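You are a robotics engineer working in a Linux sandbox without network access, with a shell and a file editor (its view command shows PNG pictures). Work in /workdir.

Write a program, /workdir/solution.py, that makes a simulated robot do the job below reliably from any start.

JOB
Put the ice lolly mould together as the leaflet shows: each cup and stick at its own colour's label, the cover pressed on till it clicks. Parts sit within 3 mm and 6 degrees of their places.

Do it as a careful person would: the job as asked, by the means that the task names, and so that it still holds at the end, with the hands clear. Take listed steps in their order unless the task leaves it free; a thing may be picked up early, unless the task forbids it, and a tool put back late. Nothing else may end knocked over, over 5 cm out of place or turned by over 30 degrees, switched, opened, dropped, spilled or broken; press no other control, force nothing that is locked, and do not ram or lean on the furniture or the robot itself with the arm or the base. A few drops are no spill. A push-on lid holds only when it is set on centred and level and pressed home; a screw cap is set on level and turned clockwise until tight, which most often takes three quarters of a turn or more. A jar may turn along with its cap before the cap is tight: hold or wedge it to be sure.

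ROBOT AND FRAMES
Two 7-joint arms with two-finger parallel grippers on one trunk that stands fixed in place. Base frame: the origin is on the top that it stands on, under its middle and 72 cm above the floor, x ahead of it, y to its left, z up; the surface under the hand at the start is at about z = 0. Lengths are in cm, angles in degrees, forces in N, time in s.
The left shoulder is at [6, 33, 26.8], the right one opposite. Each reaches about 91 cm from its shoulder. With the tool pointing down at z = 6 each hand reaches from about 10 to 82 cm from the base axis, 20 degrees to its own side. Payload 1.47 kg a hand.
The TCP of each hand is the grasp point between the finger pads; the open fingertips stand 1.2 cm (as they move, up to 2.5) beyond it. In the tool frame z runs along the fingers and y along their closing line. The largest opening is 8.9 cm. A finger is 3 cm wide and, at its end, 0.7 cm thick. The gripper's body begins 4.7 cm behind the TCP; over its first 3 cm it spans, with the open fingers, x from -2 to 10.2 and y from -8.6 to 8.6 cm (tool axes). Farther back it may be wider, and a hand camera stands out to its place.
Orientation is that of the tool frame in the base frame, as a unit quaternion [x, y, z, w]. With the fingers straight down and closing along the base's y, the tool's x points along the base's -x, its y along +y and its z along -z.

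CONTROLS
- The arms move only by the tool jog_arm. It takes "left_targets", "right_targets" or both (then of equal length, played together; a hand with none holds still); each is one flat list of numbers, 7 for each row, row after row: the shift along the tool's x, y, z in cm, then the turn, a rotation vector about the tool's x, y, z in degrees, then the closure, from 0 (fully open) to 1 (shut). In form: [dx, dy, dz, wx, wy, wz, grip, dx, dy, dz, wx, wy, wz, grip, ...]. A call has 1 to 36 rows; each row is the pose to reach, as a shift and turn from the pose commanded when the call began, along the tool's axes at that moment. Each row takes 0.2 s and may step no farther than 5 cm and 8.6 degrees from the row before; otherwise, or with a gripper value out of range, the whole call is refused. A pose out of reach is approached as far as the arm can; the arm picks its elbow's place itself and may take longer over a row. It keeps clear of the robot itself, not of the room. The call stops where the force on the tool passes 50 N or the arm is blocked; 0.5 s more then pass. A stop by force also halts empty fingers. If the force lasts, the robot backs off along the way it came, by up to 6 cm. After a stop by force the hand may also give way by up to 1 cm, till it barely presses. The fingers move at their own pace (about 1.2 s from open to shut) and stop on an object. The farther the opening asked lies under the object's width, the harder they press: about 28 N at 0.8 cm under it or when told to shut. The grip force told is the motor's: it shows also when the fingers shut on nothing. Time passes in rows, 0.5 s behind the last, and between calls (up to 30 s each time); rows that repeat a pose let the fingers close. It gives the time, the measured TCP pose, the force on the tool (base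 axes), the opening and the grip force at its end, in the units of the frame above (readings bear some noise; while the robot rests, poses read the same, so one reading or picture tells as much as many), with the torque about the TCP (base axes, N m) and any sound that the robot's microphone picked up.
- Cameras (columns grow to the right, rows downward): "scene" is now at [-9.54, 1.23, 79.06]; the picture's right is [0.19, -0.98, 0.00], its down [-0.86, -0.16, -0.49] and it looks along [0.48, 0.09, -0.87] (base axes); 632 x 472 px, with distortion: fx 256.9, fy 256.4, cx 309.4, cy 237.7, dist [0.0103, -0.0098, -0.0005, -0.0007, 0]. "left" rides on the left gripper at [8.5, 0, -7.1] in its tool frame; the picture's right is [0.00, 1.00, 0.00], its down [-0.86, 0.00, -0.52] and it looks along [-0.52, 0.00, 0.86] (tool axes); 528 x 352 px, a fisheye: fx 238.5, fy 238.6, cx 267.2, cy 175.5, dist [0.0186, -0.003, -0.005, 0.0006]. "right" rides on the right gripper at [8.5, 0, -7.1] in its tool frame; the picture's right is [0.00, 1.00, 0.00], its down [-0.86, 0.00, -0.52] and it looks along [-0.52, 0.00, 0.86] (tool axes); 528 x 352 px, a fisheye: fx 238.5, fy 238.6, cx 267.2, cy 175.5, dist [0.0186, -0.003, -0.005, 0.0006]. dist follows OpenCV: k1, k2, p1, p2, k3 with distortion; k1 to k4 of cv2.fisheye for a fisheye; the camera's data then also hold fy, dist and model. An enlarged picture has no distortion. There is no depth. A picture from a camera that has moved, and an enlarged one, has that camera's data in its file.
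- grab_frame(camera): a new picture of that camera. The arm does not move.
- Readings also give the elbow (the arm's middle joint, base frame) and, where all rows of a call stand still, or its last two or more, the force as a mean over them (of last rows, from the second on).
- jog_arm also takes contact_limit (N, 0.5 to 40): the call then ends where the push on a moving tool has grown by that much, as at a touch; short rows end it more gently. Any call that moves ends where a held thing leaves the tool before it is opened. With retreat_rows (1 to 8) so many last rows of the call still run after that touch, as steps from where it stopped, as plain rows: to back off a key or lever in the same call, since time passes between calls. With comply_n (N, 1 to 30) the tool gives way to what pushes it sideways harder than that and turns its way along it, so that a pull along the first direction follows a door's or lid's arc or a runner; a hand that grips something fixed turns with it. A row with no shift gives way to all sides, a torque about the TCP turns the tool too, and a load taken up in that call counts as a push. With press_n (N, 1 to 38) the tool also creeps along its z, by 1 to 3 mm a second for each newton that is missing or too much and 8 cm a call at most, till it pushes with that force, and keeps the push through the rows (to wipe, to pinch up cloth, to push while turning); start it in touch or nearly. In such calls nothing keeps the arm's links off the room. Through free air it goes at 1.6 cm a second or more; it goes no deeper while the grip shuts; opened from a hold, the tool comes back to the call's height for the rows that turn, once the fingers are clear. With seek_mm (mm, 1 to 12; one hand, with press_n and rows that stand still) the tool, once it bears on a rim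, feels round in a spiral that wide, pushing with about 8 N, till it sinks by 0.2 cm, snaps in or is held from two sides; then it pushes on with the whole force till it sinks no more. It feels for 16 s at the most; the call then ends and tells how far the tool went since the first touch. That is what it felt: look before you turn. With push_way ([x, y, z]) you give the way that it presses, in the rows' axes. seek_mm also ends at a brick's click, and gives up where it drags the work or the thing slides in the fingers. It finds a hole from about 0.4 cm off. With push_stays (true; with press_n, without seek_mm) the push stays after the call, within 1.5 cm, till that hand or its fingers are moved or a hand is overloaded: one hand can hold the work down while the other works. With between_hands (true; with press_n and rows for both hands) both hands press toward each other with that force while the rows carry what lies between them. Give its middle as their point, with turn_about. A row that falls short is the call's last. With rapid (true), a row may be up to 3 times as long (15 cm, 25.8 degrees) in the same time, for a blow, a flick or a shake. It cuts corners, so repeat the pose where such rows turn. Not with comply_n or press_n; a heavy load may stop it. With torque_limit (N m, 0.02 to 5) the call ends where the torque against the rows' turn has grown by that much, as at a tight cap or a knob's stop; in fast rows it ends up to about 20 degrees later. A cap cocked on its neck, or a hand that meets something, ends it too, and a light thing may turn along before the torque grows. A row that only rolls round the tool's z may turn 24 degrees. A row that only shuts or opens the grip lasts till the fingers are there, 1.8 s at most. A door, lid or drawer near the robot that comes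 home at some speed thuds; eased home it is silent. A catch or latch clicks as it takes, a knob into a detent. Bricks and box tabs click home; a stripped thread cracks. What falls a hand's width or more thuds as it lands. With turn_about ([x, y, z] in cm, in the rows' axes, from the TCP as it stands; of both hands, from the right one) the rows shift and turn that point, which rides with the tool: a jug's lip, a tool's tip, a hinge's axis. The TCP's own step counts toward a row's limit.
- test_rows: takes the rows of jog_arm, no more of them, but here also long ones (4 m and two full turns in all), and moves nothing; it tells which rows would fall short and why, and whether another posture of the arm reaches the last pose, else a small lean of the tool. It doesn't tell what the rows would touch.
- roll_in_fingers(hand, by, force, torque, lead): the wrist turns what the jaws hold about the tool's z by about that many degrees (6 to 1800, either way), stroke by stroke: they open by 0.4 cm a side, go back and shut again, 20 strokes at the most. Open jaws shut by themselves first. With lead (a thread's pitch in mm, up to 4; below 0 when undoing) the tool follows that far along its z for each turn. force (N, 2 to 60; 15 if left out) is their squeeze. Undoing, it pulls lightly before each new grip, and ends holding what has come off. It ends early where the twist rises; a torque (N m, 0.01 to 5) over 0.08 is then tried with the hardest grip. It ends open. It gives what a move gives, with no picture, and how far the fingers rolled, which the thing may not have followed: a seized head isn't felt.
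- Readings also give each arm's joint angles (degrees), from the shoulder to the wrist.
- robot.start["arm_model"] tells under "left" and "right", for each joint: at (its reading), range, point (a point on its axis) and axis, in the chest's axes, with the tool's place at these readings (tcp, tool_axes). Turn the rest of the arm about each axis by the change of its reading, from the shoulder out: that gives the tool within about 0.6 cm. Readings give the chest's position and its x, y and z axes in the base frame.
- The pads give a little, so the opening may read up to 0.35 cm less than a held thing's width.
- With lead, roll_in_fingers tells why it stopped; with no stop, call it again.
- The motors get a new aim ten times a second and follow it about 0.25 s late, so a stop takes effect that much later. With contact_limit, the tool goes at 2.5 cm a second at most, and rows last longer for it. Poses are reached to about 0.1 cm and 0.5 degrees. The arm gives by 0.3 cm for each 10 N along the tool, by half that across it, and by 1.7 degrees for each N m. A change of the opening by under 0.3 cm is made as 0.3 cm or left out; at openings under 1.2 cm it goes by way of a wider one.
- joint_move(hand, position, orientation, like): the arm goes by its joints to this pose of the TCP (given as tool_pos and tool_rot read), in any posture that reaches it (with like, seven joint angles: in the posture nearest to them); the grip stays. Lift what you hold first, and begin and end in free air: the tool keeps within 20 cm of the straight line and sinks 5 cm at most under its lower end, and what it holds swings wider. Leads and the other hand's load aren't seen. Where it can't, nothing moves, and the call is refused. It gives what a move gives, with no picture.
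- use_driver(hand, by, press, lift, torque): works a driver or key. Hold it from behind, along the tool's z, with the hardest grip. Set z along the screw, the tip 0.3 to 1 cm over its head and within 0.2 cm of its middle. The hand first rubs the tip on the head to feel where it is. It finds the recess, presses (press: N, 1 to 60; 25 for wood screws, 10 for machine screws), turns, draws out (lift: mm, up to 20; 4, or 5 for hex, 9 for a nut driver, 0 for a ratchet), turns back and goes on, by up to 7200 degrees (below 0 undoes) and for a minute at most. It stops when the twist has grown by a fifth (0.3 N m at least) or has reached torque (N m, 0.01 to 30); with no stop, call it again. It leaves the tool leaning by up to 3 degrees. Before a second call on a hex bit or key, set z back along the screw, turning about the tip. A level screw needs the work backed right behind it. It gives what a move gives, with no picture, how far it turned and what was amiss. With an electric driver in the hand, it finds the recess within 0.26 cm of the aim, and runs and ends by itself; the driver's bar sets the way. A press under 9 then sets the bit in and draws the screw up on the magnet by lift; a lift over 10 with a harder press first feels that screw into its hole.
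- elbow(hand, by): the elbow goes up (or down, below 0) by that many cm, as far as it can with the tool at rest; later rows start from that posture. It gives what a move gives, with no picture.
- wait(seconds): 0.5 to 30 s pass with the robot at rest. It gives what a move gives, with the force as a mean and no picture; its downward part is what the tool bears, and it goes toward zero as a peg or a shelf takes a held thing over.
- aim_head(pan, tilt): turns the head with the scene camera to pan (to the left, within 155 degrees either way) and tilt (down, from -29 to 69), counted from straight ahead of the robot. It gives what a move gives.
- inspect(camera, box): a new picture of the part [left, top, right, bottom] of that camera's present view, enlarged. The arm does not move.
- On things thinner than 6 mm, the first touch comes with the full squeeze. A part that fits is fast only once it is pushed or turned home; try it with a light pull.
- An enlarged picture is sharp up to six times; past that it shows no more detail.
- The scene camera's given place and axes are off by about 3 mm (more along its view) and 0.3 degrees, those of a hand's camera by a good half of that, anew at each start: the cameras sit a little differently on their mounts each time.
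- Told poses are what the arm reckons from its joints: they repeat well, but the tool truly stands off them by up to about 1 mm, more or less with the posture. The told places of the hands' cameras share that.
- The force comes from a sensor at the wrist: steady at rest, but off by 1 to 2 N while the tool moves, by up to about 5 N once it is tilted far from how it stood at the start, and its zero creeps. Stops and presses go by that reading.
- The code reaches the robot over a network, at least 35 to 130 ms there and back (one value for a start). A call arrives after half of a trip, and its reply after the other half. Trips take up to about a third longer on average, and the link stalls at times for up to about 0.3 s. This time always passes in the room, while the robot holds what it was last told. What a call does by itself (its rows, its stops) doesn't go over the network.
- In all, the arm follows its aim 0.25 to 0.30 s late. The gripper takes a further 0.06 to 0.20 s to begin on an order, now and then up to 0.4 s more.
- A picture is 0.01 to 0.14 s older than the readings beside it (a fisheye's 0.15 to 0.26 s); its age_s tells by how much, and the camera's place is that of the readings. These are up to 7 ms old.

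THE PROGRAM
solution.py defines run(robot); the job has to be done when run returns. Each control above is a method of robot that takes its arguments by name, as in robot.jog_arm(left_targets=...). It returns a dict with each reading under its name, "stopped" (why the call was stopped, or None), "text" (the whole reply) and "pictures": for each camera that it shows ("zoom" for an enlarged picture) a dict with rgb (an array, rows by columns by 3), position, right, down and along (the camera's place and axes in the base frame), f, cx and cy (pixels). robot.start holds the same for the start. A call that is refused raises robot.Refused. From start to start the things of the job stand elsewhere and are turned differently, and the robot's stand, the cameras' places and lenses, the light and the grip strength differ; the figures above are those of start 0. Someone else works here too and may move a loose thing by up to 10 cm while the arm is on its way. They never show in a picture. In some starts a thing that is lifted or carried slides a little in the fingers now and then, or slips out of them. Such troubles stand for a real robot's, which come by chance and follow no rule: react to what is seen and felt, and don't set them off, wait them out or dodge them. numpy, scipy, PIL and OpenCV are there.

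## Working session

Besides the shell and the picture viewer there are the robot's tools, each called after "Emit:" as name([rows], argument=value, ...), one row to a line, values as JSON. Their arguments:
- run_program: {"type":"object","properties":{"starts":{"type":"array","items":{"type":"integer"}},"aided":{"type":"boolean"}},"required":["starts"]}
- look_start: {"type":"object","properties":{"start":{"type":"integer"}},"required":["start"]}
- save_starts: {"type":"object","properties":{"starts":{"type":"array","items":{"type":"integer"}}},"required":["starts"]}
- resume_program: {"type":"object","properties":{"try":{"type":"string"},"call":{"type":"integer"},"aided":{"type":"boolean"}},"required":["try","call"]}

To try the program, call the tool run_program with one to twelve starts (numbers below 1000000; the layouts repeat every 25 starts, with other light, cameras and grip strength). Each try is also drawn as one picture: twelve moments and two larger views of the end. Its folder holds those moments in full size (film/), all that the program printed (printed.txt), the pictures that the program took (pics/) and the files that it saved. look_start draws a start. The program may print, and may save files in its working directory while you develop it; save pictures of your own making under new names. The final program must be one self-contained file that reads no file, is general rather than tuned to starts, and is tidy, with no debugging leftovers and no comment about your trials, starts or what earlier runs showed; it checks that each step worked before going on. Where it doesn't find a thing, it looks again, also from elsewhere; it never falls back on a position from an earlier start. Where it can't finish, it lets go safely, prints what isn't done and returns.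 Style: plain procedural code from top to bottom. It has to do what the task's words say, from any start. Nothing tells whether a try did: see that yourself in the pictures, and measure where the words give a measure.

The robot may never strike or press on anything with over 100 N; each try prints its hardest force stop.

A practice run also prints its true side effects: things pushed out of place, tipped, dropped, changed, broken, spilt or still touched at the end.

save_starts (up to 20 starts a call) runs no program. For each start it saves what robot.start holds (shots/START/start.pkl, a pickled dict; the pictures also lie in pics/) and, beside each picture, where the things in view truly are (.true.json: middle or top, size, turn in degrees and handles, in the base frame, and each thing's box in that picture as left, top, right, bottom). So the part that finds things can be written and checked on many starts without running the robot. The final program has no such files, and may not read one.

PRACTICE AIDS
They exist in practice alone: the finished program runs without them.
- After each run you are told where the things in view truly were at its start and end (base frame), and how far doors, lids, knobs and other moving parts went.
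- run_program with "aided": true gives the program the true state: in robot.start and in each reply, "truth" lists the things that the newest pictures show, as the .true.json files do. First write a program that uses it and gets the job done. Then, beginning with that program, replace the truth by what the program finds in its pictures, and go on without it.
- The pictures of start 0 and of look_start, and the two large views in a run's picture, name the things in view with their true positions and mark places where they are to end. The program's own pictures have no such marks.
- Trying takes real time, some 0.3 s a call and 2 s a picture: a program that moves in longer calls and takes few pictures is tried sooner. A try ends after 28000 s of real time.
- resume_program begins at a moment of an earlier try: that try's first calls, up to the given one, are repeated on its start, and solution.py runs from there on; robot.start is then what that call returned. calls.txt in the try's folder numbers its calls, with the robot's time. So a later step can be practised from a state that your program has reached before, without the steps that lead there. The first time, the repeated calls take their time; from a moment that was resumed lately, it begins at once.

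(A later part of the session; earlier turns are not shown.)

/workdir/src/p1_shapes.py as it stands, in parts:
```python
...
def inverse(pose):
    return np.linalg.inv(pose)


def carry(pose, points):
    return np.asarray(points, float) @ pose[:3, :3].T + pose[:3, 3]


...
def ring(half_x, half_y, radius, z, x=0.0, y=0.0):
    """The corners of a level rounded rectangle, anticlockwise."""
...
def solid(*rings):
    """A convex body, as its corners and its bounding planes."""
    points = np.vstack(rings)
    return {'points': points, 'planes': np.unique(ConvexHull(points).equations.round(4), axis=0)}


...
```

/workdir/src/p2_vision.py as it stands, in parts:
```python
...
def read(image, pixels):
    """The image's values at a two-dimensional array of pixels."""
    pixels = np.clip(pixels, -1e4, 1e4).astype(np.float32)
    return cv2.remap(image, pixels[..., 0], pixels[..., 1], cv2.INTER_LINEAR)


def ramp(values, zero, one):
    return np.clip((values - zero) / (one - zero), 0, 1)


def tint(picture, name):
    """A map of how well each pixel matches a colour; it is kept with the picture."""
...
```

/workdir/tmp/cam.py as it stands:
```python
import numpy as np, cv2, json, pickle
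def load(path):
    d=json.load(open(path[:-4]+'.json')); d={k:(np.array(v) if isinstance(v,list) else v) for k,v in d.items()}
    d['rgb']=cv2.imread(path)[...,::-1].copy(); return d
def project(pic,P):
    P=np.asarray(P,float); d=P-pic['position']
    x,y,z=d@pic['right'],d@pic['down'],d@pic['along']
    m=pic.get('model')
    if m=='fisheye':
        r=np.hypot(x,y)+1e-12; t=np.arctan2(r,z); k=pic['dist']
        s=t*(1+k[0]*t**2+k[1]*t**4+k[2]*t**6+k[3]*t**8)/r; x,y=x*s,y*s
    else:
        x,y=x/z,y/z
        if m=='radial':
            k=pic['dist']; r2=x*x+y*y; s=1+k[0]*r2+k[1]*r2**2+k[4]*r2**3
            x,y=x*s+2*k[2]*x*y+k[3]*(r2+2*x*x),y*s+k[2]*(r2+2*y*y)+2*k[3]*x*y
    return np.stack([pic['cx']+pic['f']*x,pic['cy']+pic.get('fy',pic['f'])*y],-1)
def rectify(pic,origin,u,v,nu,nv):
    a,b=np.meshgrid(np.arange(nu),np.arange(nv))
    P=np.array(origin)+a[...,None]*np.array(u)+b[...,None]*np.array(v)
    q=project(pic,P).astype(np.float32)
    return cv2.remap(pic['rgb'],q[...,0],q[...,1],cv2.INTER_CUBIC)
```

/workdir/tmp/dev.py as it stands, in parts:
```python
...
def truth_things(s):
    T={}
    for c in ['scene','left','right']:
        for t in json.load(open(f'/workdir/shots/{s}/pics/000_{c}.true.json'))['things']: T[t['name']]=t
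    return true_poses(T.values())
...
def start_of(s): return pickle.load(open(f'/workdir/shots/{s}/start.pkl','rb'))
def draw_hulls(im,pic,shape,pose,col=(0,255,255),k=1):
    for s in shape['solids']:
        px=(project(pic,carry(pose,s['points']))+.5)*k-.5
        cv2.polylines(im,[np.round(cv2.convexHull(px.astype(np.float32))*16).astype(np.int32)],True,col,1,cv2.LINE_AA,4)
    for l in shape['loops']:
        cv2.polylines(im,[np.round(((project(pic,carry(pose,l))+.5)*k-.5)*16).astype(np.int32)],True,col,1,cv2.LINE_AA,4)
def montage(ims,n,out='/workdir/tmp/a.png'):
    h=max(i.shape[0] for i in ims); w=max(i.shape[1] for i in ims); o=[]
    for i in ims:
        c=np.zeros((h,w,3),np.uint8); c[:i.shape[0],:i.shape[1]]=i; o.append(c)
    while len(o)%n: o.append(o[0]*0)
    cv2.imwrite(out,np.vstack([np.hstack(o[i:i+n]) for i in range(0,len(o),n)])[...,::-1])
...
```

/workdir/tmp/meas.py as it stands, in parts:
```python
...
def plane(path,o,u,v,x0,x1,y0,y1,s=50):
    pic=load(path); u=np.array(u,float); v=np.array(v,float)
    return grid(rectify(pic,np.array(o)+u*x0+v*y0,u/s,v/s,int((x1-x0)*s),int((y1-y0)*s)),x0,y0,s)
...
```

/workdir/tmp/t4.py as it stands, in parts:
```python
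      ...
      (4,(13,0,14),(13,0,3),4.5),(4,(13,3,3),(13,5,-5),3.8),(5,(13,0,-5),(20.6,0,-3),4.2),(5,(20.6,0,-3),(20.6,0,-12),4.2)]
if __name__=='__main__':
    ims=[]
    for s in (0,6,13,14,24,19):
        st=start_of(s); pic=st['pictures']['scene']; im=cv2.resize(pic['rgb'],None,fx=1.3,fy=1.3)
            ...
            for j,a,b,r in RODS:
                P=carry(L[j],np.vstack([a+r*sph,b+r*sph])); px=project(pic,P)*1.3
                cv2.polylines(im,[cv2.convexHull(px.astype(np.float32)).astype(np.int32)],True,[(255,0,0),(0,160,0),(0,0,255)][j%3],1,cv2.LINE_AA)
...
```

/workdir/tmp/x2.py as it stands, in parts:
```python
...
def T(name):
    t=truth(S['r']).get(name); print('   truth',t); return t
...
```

View /workdir/tmp/a.png

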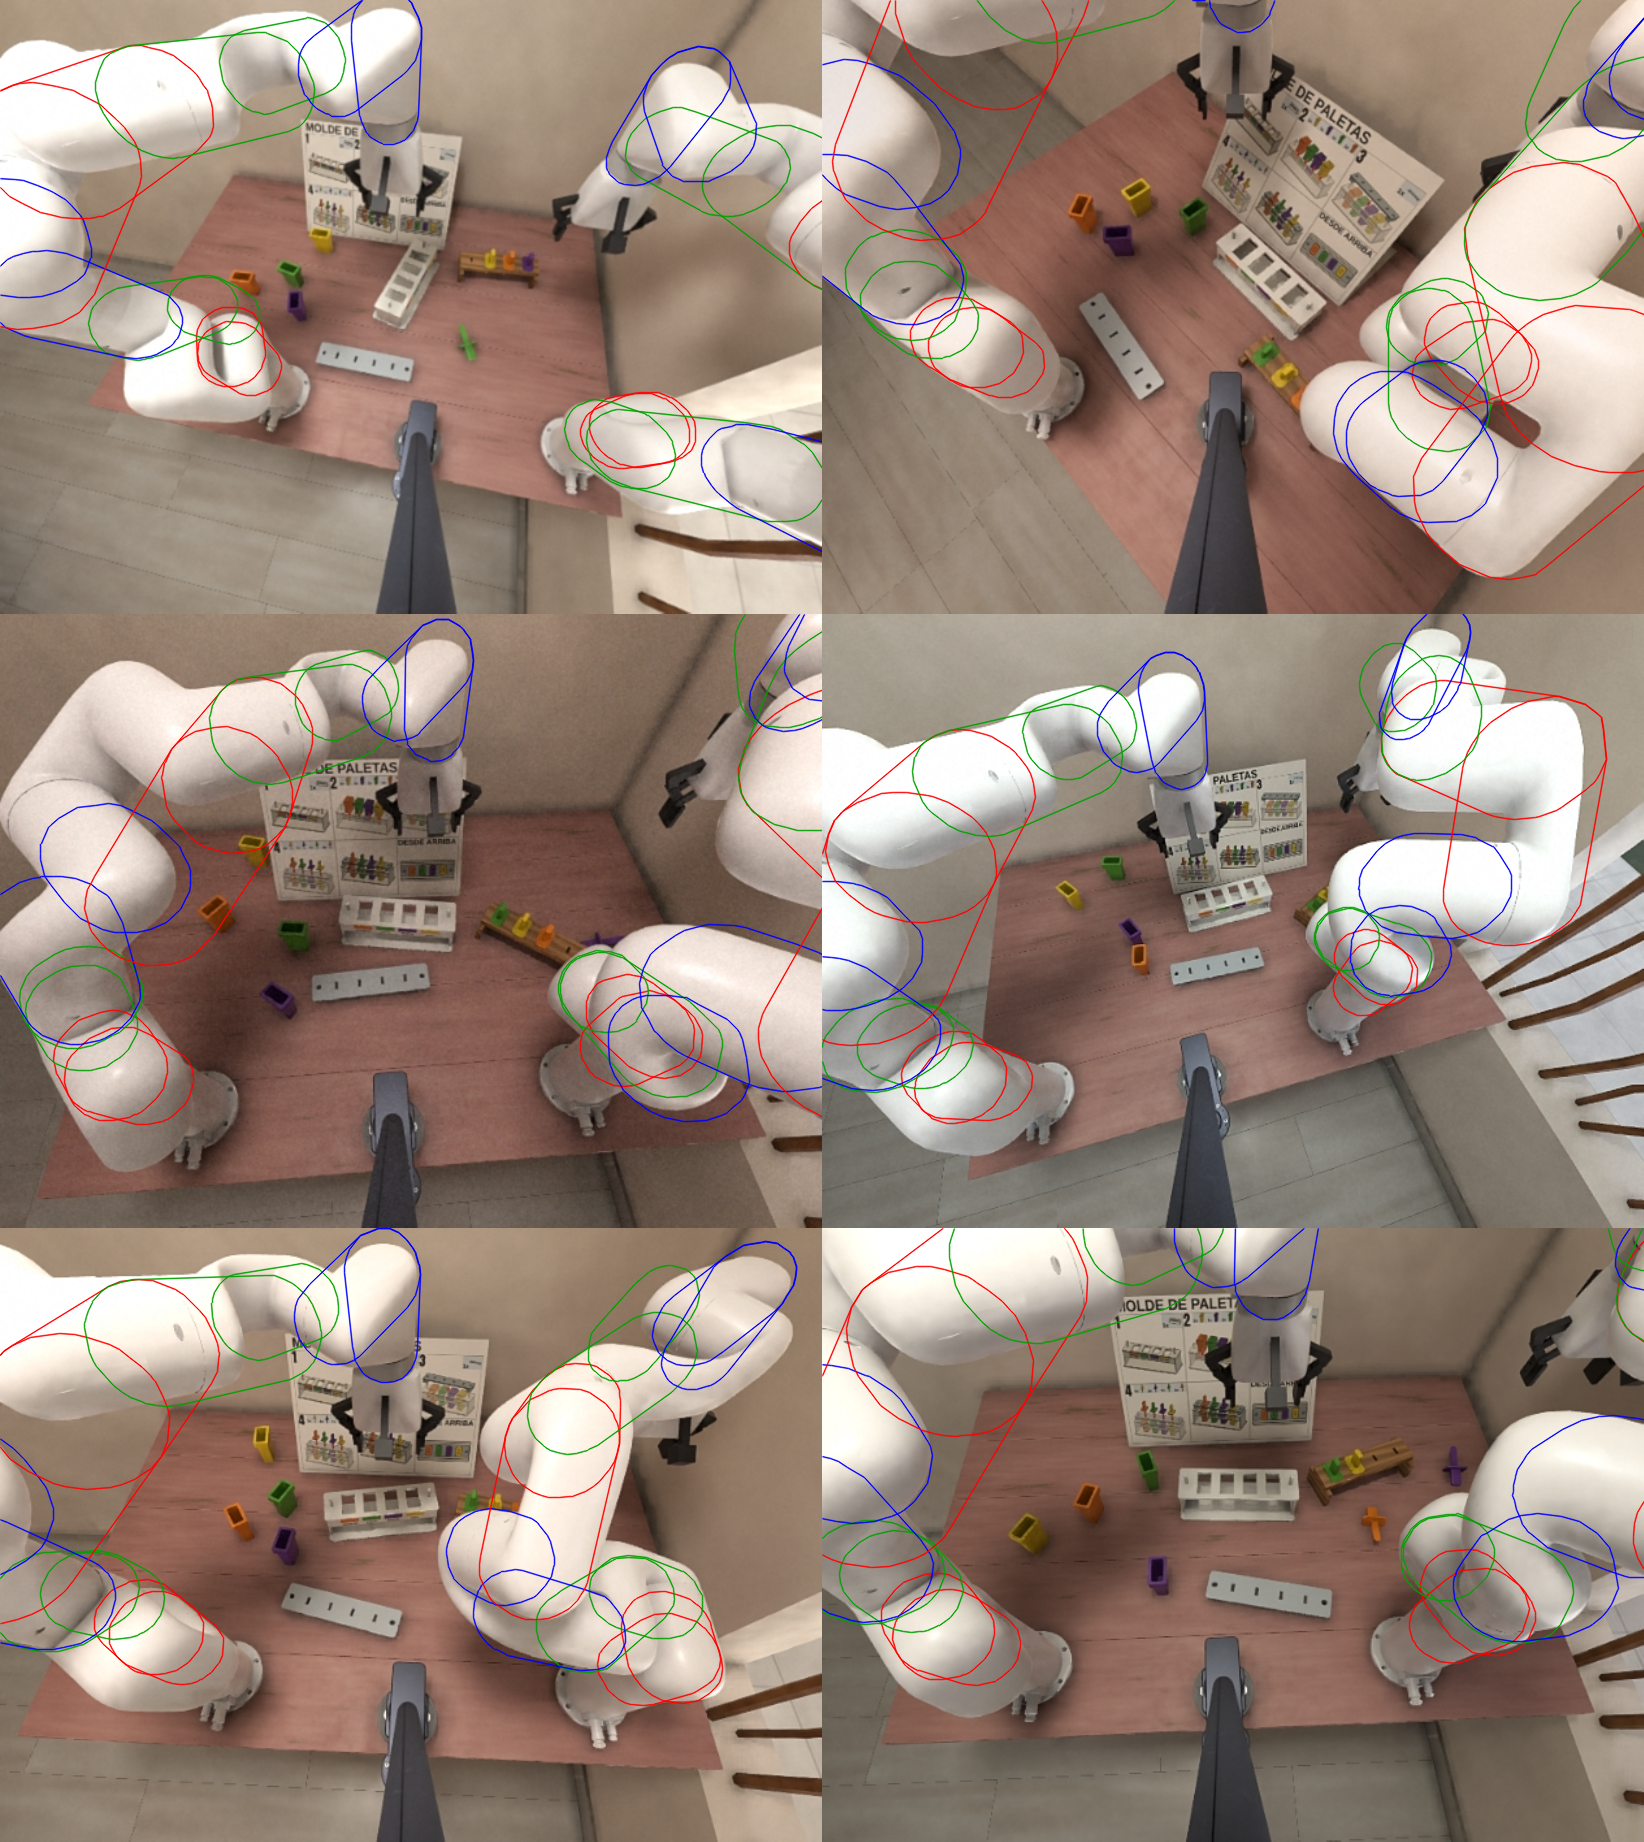

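```bash
cd /workdir && python3 - <<'E'
s=open('tmp/t4.py').read()
a=s.index('RODS='); b=s.index("if __name__")
s=s[:a]+'''RODS=[(0,(0,0,-9),(0,0,0),4.8),(0,(0,-1.5,0),(0,5,0),5),(1,(0,8.5,0),(0,8.5,9),5),(1,(0,8.5,9),(0,0,15),5),
      (2,(0,0,15),(0,0,23),4.7),(2,(0,0,23),(5.25,0,29.3),4.7),(2,(5.25,2,29.3),(5.25,-7,29.3),4.7),(3,(5.25,-8.5,29.3),(13,-8.5,19),4.6),(3,(13,-8.5,19),(13,2,17),4.6),
      (4,(13,0,17),(13,0,8),4.6),(4,(13,0,8),(13,5.5,3),3.8),(4,(13,5.5,3),(13,5.5,-5),4.0),(5,(13,3,-5),(13,-2.5,-5),4.2),(5,(13,0,-5),(20.6,0,-2),4.0),(5,(20.6,0,-2),(20.6,0,-12),4.1)]
'''+s[b:]
s=s.replace("P=carry(L[j],np.vstack([a+r*sph,b+r*sph]))","P=carry(L[j],np.vstack([a+r*sph,b+r*sph])*[1,arm['axis'][0,2],1])").replace("(0,6,13,14,24,19)","(2,6,13,14,24,9)")
open('tmp/t4.py','w').write(s)
E
python3 tmp/t4.py
```

```text
(no output)
```

View /workdir/tmp/a.png

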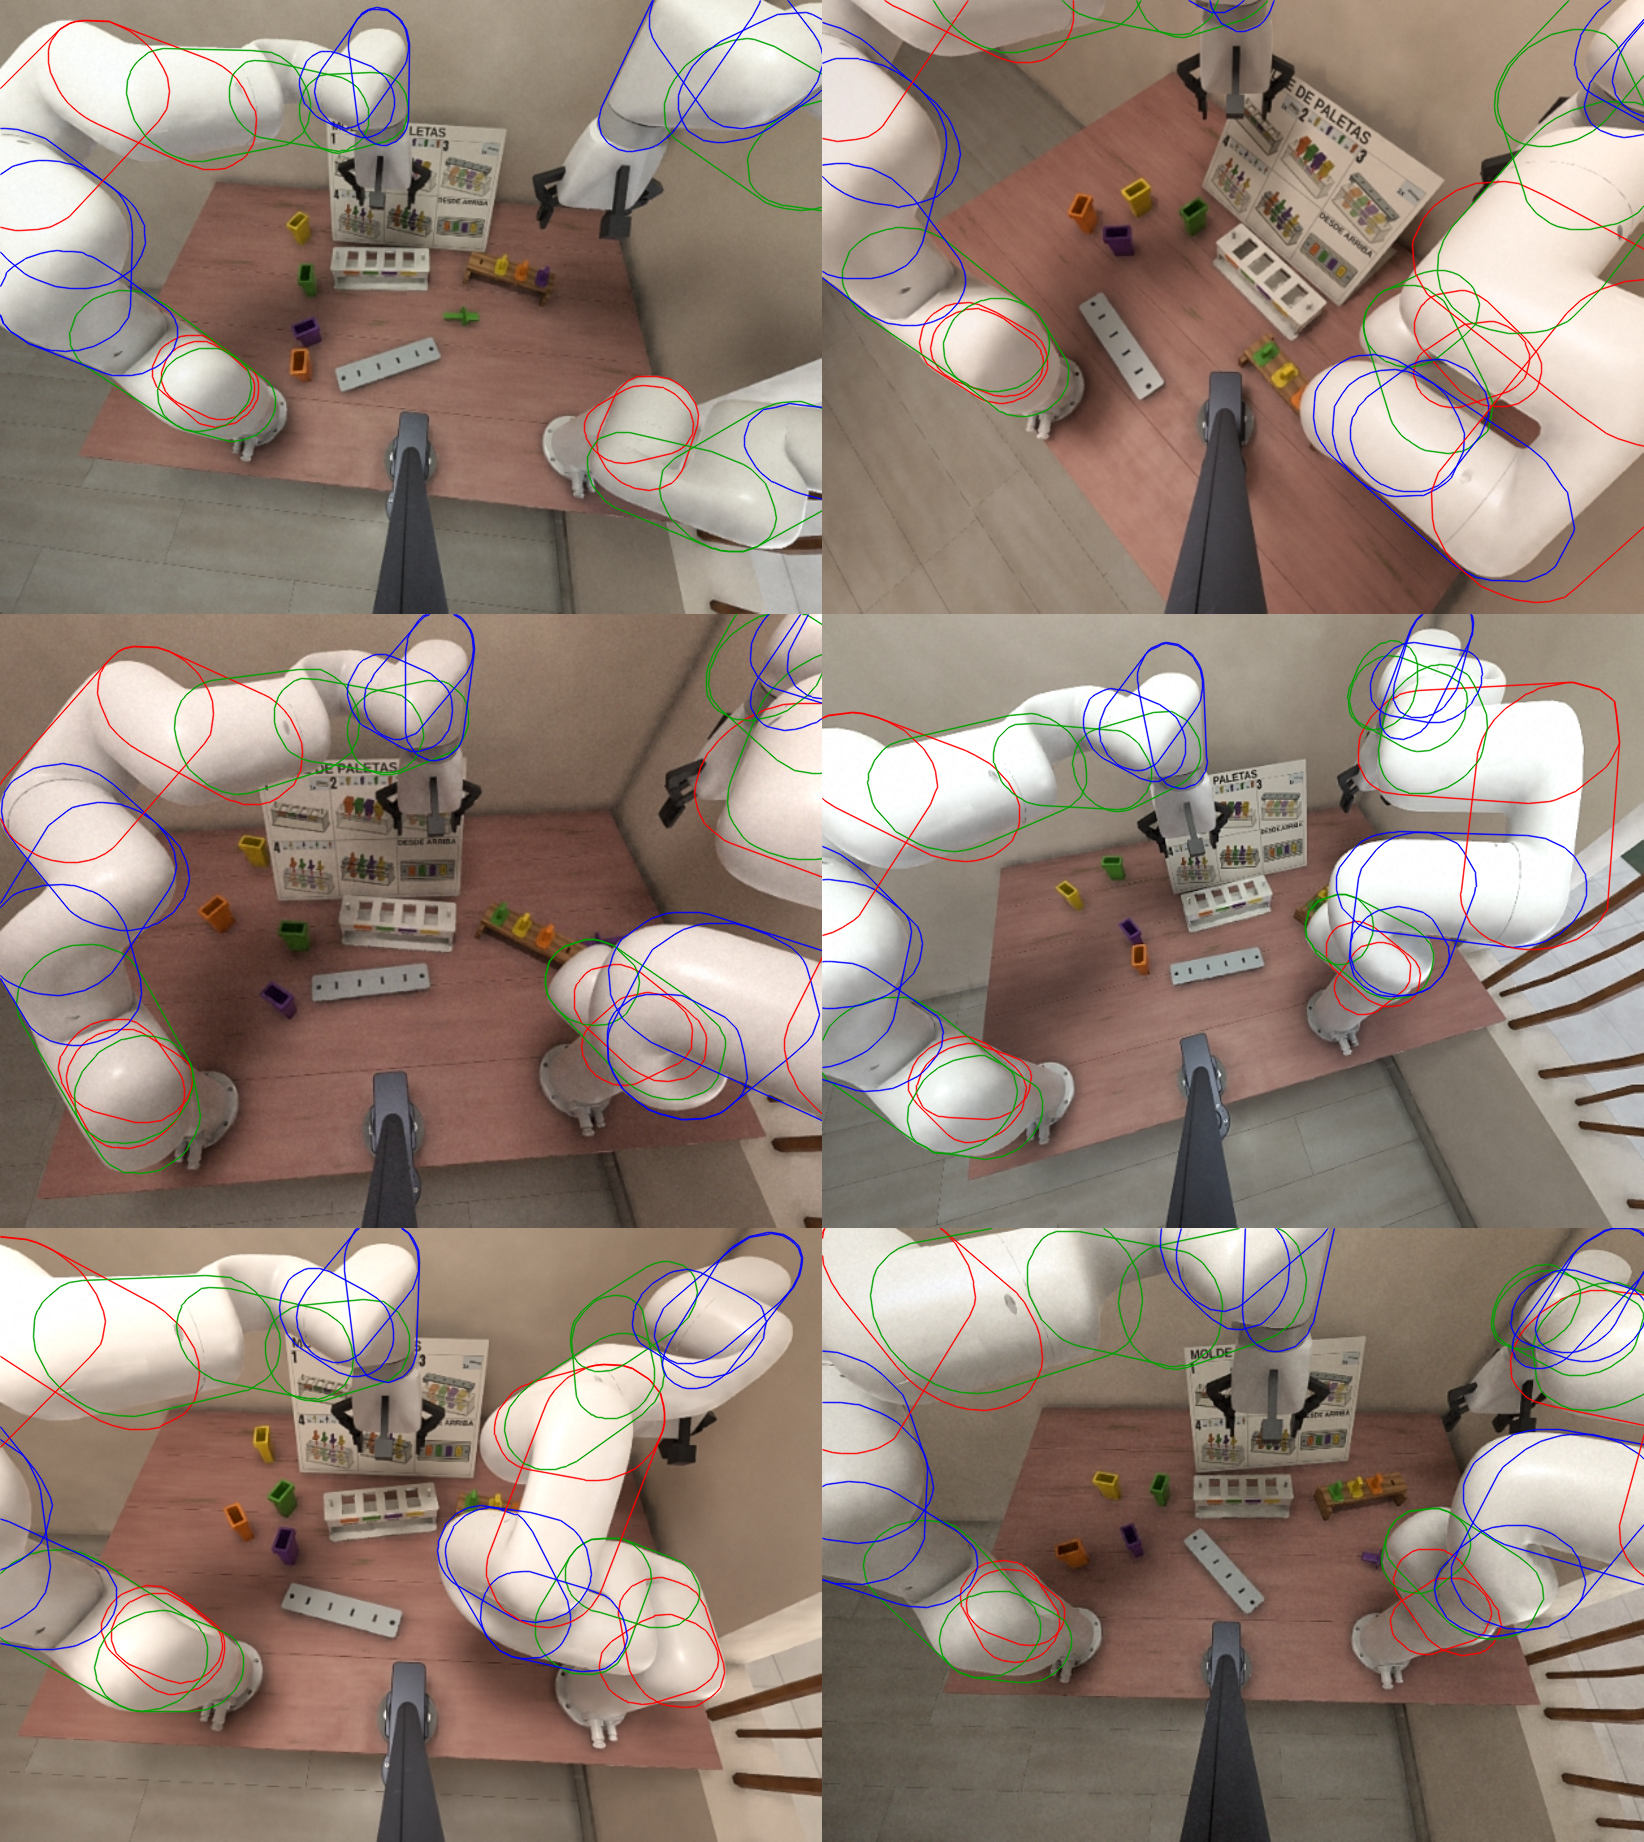

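```bash
cd /workdir && ls runs/007_start1/pics | grep png | tr '\n' ' '; cat > tmp/t5.py <<'E'
exec(open('/workdir/tmp/dev.py').read())
from meas import plane
ims=[]
for f in ('runs/007_start1/pics/030_left.png',):
    pic=load(f); print(pic['position'],pic['along']); ims.append(cv2.resize(pic['rgb'],None,fx=1.5,fy=1.5))
    ims.append(plane(f,[0,0,0],[1,0,0],[0,0,-1],-30,20,-50,4,12))
for s in (6,1):
    pic=start_of(s)['pictures']['scene']; im=cv2.resize(pic['rgb'],None,fx=3,fy=3,interpolation=cv2.INTER_CUBIC)
    draw_hulls(im,pic,SHAPES['leaflet'],truth_things(s)['leaflet'],k=3); ims.append(im[100:750,700:1500])
montage(ims,2)
E
python3 tmp/t5.py
```

```text
000_left.png 000_right.png 000_scene.png 007_zoom.png 009_zoom.png 011_zoom.png 014_zoom.png 019_zoom.png 021_zoom.png 024_zoom.png 026_zoom.png 030_left.png 031_scene.png 033_scene.png 034_zoom.png 036_zoom.png 037_left.png [33.39 22.21 23.98] [-0.7441 -0.6247 -0.2368]
```

View /workdir/tmp/a.png

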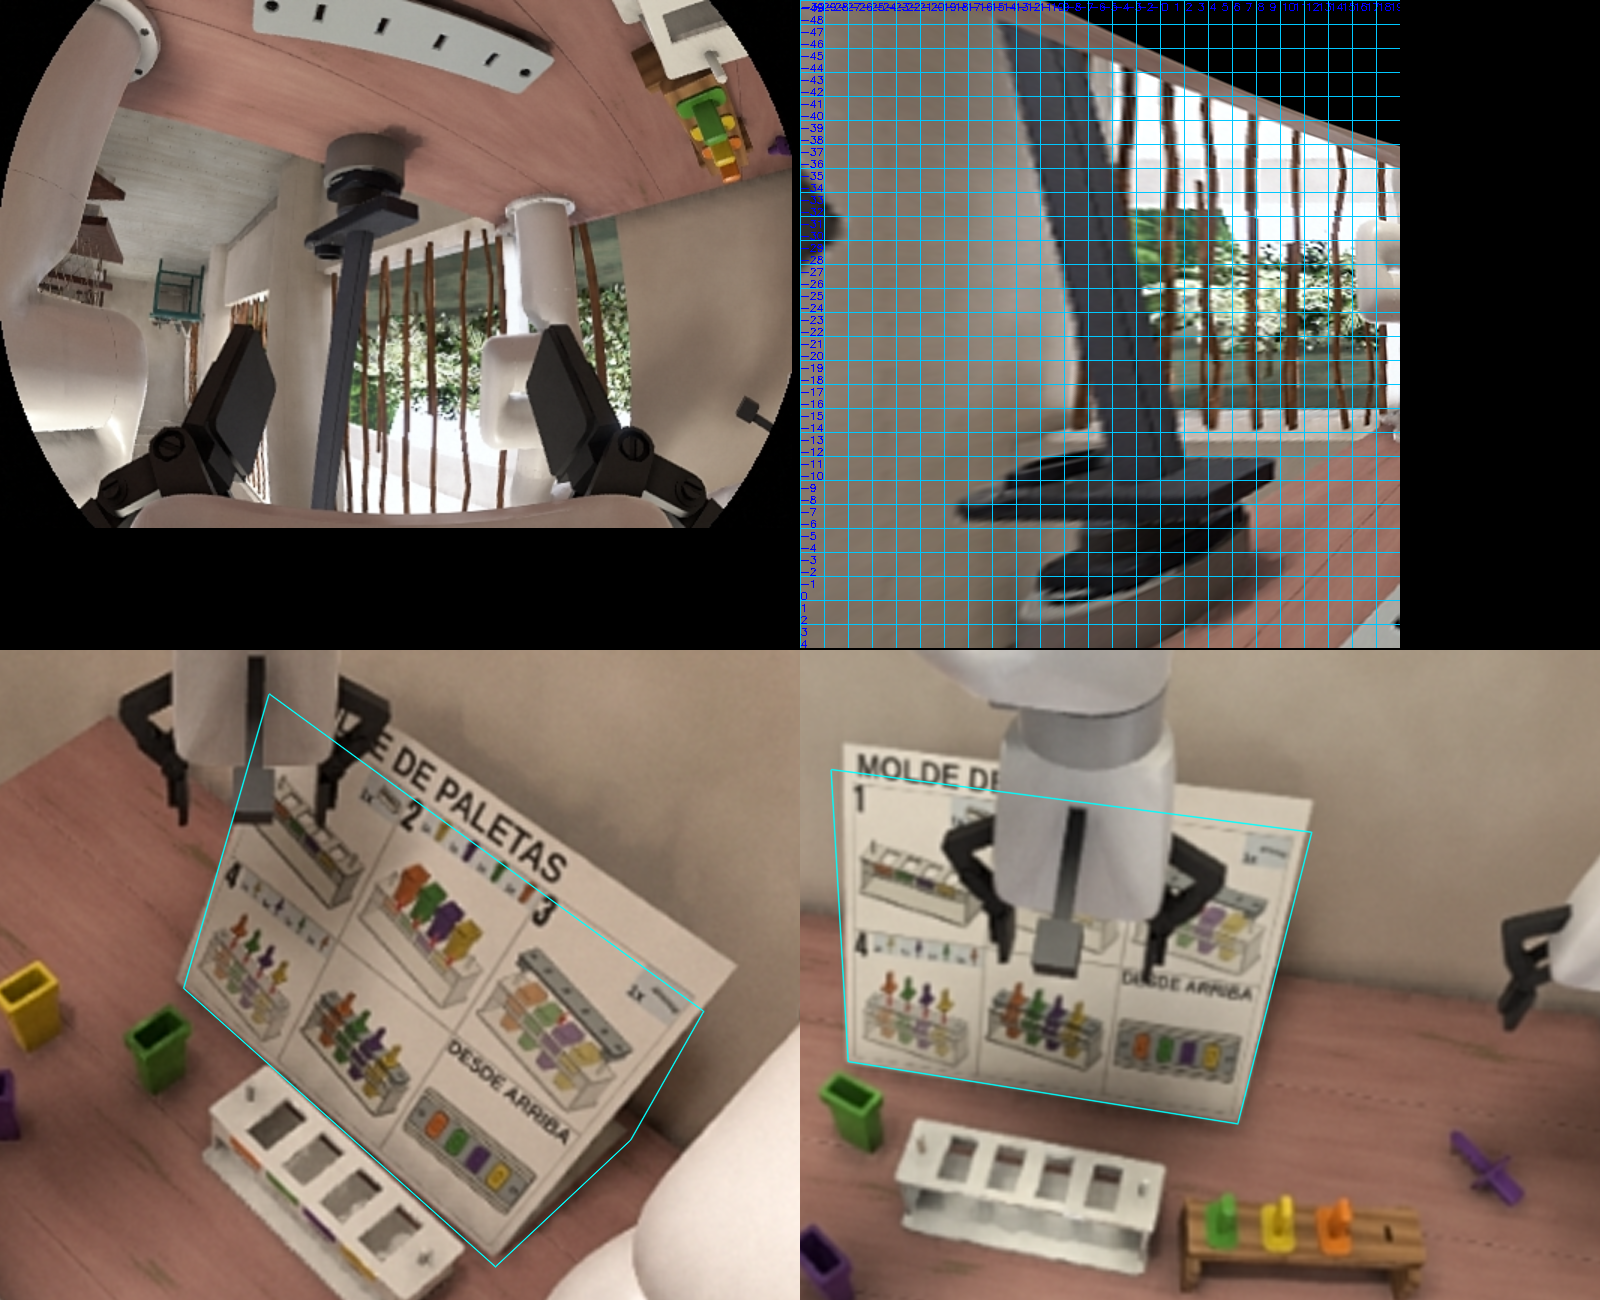

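```bash
cd /workdir && cat tmp/dims.py && cat > tmp/t6.py <<'E'
exec(open('/workdir/tmp/dev.py').read())
rows=[]
for s in (0,1,6,13,14,20,24):
    pic=start_of(s)['pictures']['scene']; T=truth_things(s)
    # leaflet top edge position
    best=[]
    for y in np.arange(2,8,.5):
        sh={'solids':[solid(ring(21,.05,0,0,y=-9.5),ring(21,.05,0,26.5,y=y))],'loops':[]}
        p,q=fit(pic,sh,T['leaflet'],T['leaflet'],[.4,.4,.4,.1,.1,.3],reach=1)
        best.append((round(q,2),y,np.round(carry(inverse(T['leaflet']),p[:3,3]),2)))
    print(s,sorted(best,key=lambda b:-b[0])[:3])
    r=[]
    for c in ('light','red','grey','wood'):
        m=tint(pic,c); lo,hi={'light':(3,5.6),'red':(-.1,.7),'grey':(1,3.2),'wood':(-.1,1.4)}[c]
        r.append(cv2.cvtColor((ramp(m,lo,hi)*255).astype(np.uint8),cv2.COLOR_GRAY2RGB)[60:400,90:560])
    rows+=r
montage(rows[:20],4)
E
python3 tmp/t6.py
```

```text
exec(open('/workdir/tmp/dev.py').read())
from scipy.optimize import least_squares
def targets(pic,shape,pose,col,others=(),window=3):
    pts,out=edge_points(pic,shape,pose,others)
    px=project(pic,carry(pose,pts)); n=project(pic,carry(pose,pts+.01*out))-px; n/=np.linalg.norm(n,axis=1,keepdims=True)
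    off,cl=edge_offsets(pic,px,n,window,col); k=(cl>.3)&(np.abs(off)<2*window)
    return (px+off[:,None]*n)[k]
def sdist(pic,shape,pose,t):
    d=[]
    for s in shape['solids']:
        h=cv2.convexHull(project(pic,carry(pose,s['points'])).astype(np.float32),returnPoints=False).ravel()
        p=project(pic,carry(pose,s['points'][h])); e=np.roll(p,-1,0)-p; L=np.linalg.norm(e,axis=1); k=L>1e-3; p,e,L=p[k],e[k],L[k]
        n=np.stack([e[:,1],-e[:,0]],1)/L[:,None]; n*=np.sign(((p-p.mean(0))*n).sum(1))[:,None]
        d.append(((t[:,None]-p)*n).sum(2).max(1))
    return np.min(d,0)
def tune(make,x0,items,shared=False,rot=.3,prior=.3,rounds=4):
    # items: (pic,pose,colour,others,arg)
    x=np.array(x0,float); P=[it[1] for it in items]; m=len(x); npose=1 if shared else len(items); d=np.zeros((npose,6))
    def poses(d): return [p@shift(*d[0 if shared else i,:3])@turn(*d[0 if shared else i,3:]) for i,p in enumerate(P)]
    for r in range(rounds):
        T=[targets(it[0],make(x,it[4]),p,it[2],it[3],[6,4,3,2][min(r,3)]) for it,p in zip(items,poses(d))]
        def f(v):
            dd=v[m:].reshape(-1,6); sh={a:make(v[:m],a) for a in set(it[4] for it in items)}
            return np.concatenate([sdist(it[0],sh[it[4]],p,t) for it,p,t in zip(items,poses(dd),T)]+[(v[:m]-x0)/prior,(dd[:,3:]/rot).ravel(),(dd[:,:3]/.5).ravel()])
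        s=least_squares(f,np.r_[x,d.ravel()]+1e-4,loss='cauchy',diff_step=None,max_nfev=15,x_scale=.1); x=s.x[:m]; d=s.x[m:].reshape(-1,6)
    print(np.round(x,3),'rms',np.median(np.abs(s.fun))*1.48); print(np.round(d,2))
    return x,poses(d)
0 [(0.88, np.float64(5.5), array([0.12, 0.45, 0.58])), (0.86, np.float64(5.0), array([0.16, 0.52, 0.71])), (0.85, np.float64(7.5), array([ 0.08, -0.48, -0.08]))]
1 [(0.93, np.float64(5.0), array([-0.07, -0.12,  0.12])), (0.92, np.float64(5.5), array([-0.09, -0.14, -0.06])), (0.9, np.float64(4.5), array([-0.04, -0.08,  0.31]))]
6 [(0.74, np.float64(5.0), array([-0.58,  0.02,  0.62])), (0.71, np.float64(2.0), array([-0.37, -0.24,  0.19])), (0.71, np.float64(3.5), array([-0.46, -0.34,  0.25]))]
13 [(0.8, np.float64(5.5), array([-0.41, -0.14, -0.04])), (0.78, np.float64(5.0), array([-0.4 , -0.1 ,  0.15])), (0.74, np.float64(4.0), array([-0.37, -0.03,  0.01]))]
14 [(0.86, np.float64(5.0), array([-0.46,  0.23,  0.18])), (0.86, np.float64(5.5), array([-0.4 ,  0.18,  0.02])), (0.79, np.float64(6.0), array([-0.35,  0.11, -0.14]))]
20 [(0.87, np.float64(5.0), array([-0.3 , -0.04,  0.22])), (0.85, np.float64(5.5), array([-0.28, -0.1 ,  0.08])), (0.77, np.float64(4.5), array([-0.31,  0.03,  0.31]))]
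24 [(0.88, np.float64(5.0), array([-0.2 ,  0.12,  0.59])), (0.88, np.float64(5.5), array([-0.22,  0.1 ,  0.44])), (0.83, np.float64(6.0), array([-0.23,  0.08,  0.37]))]
```

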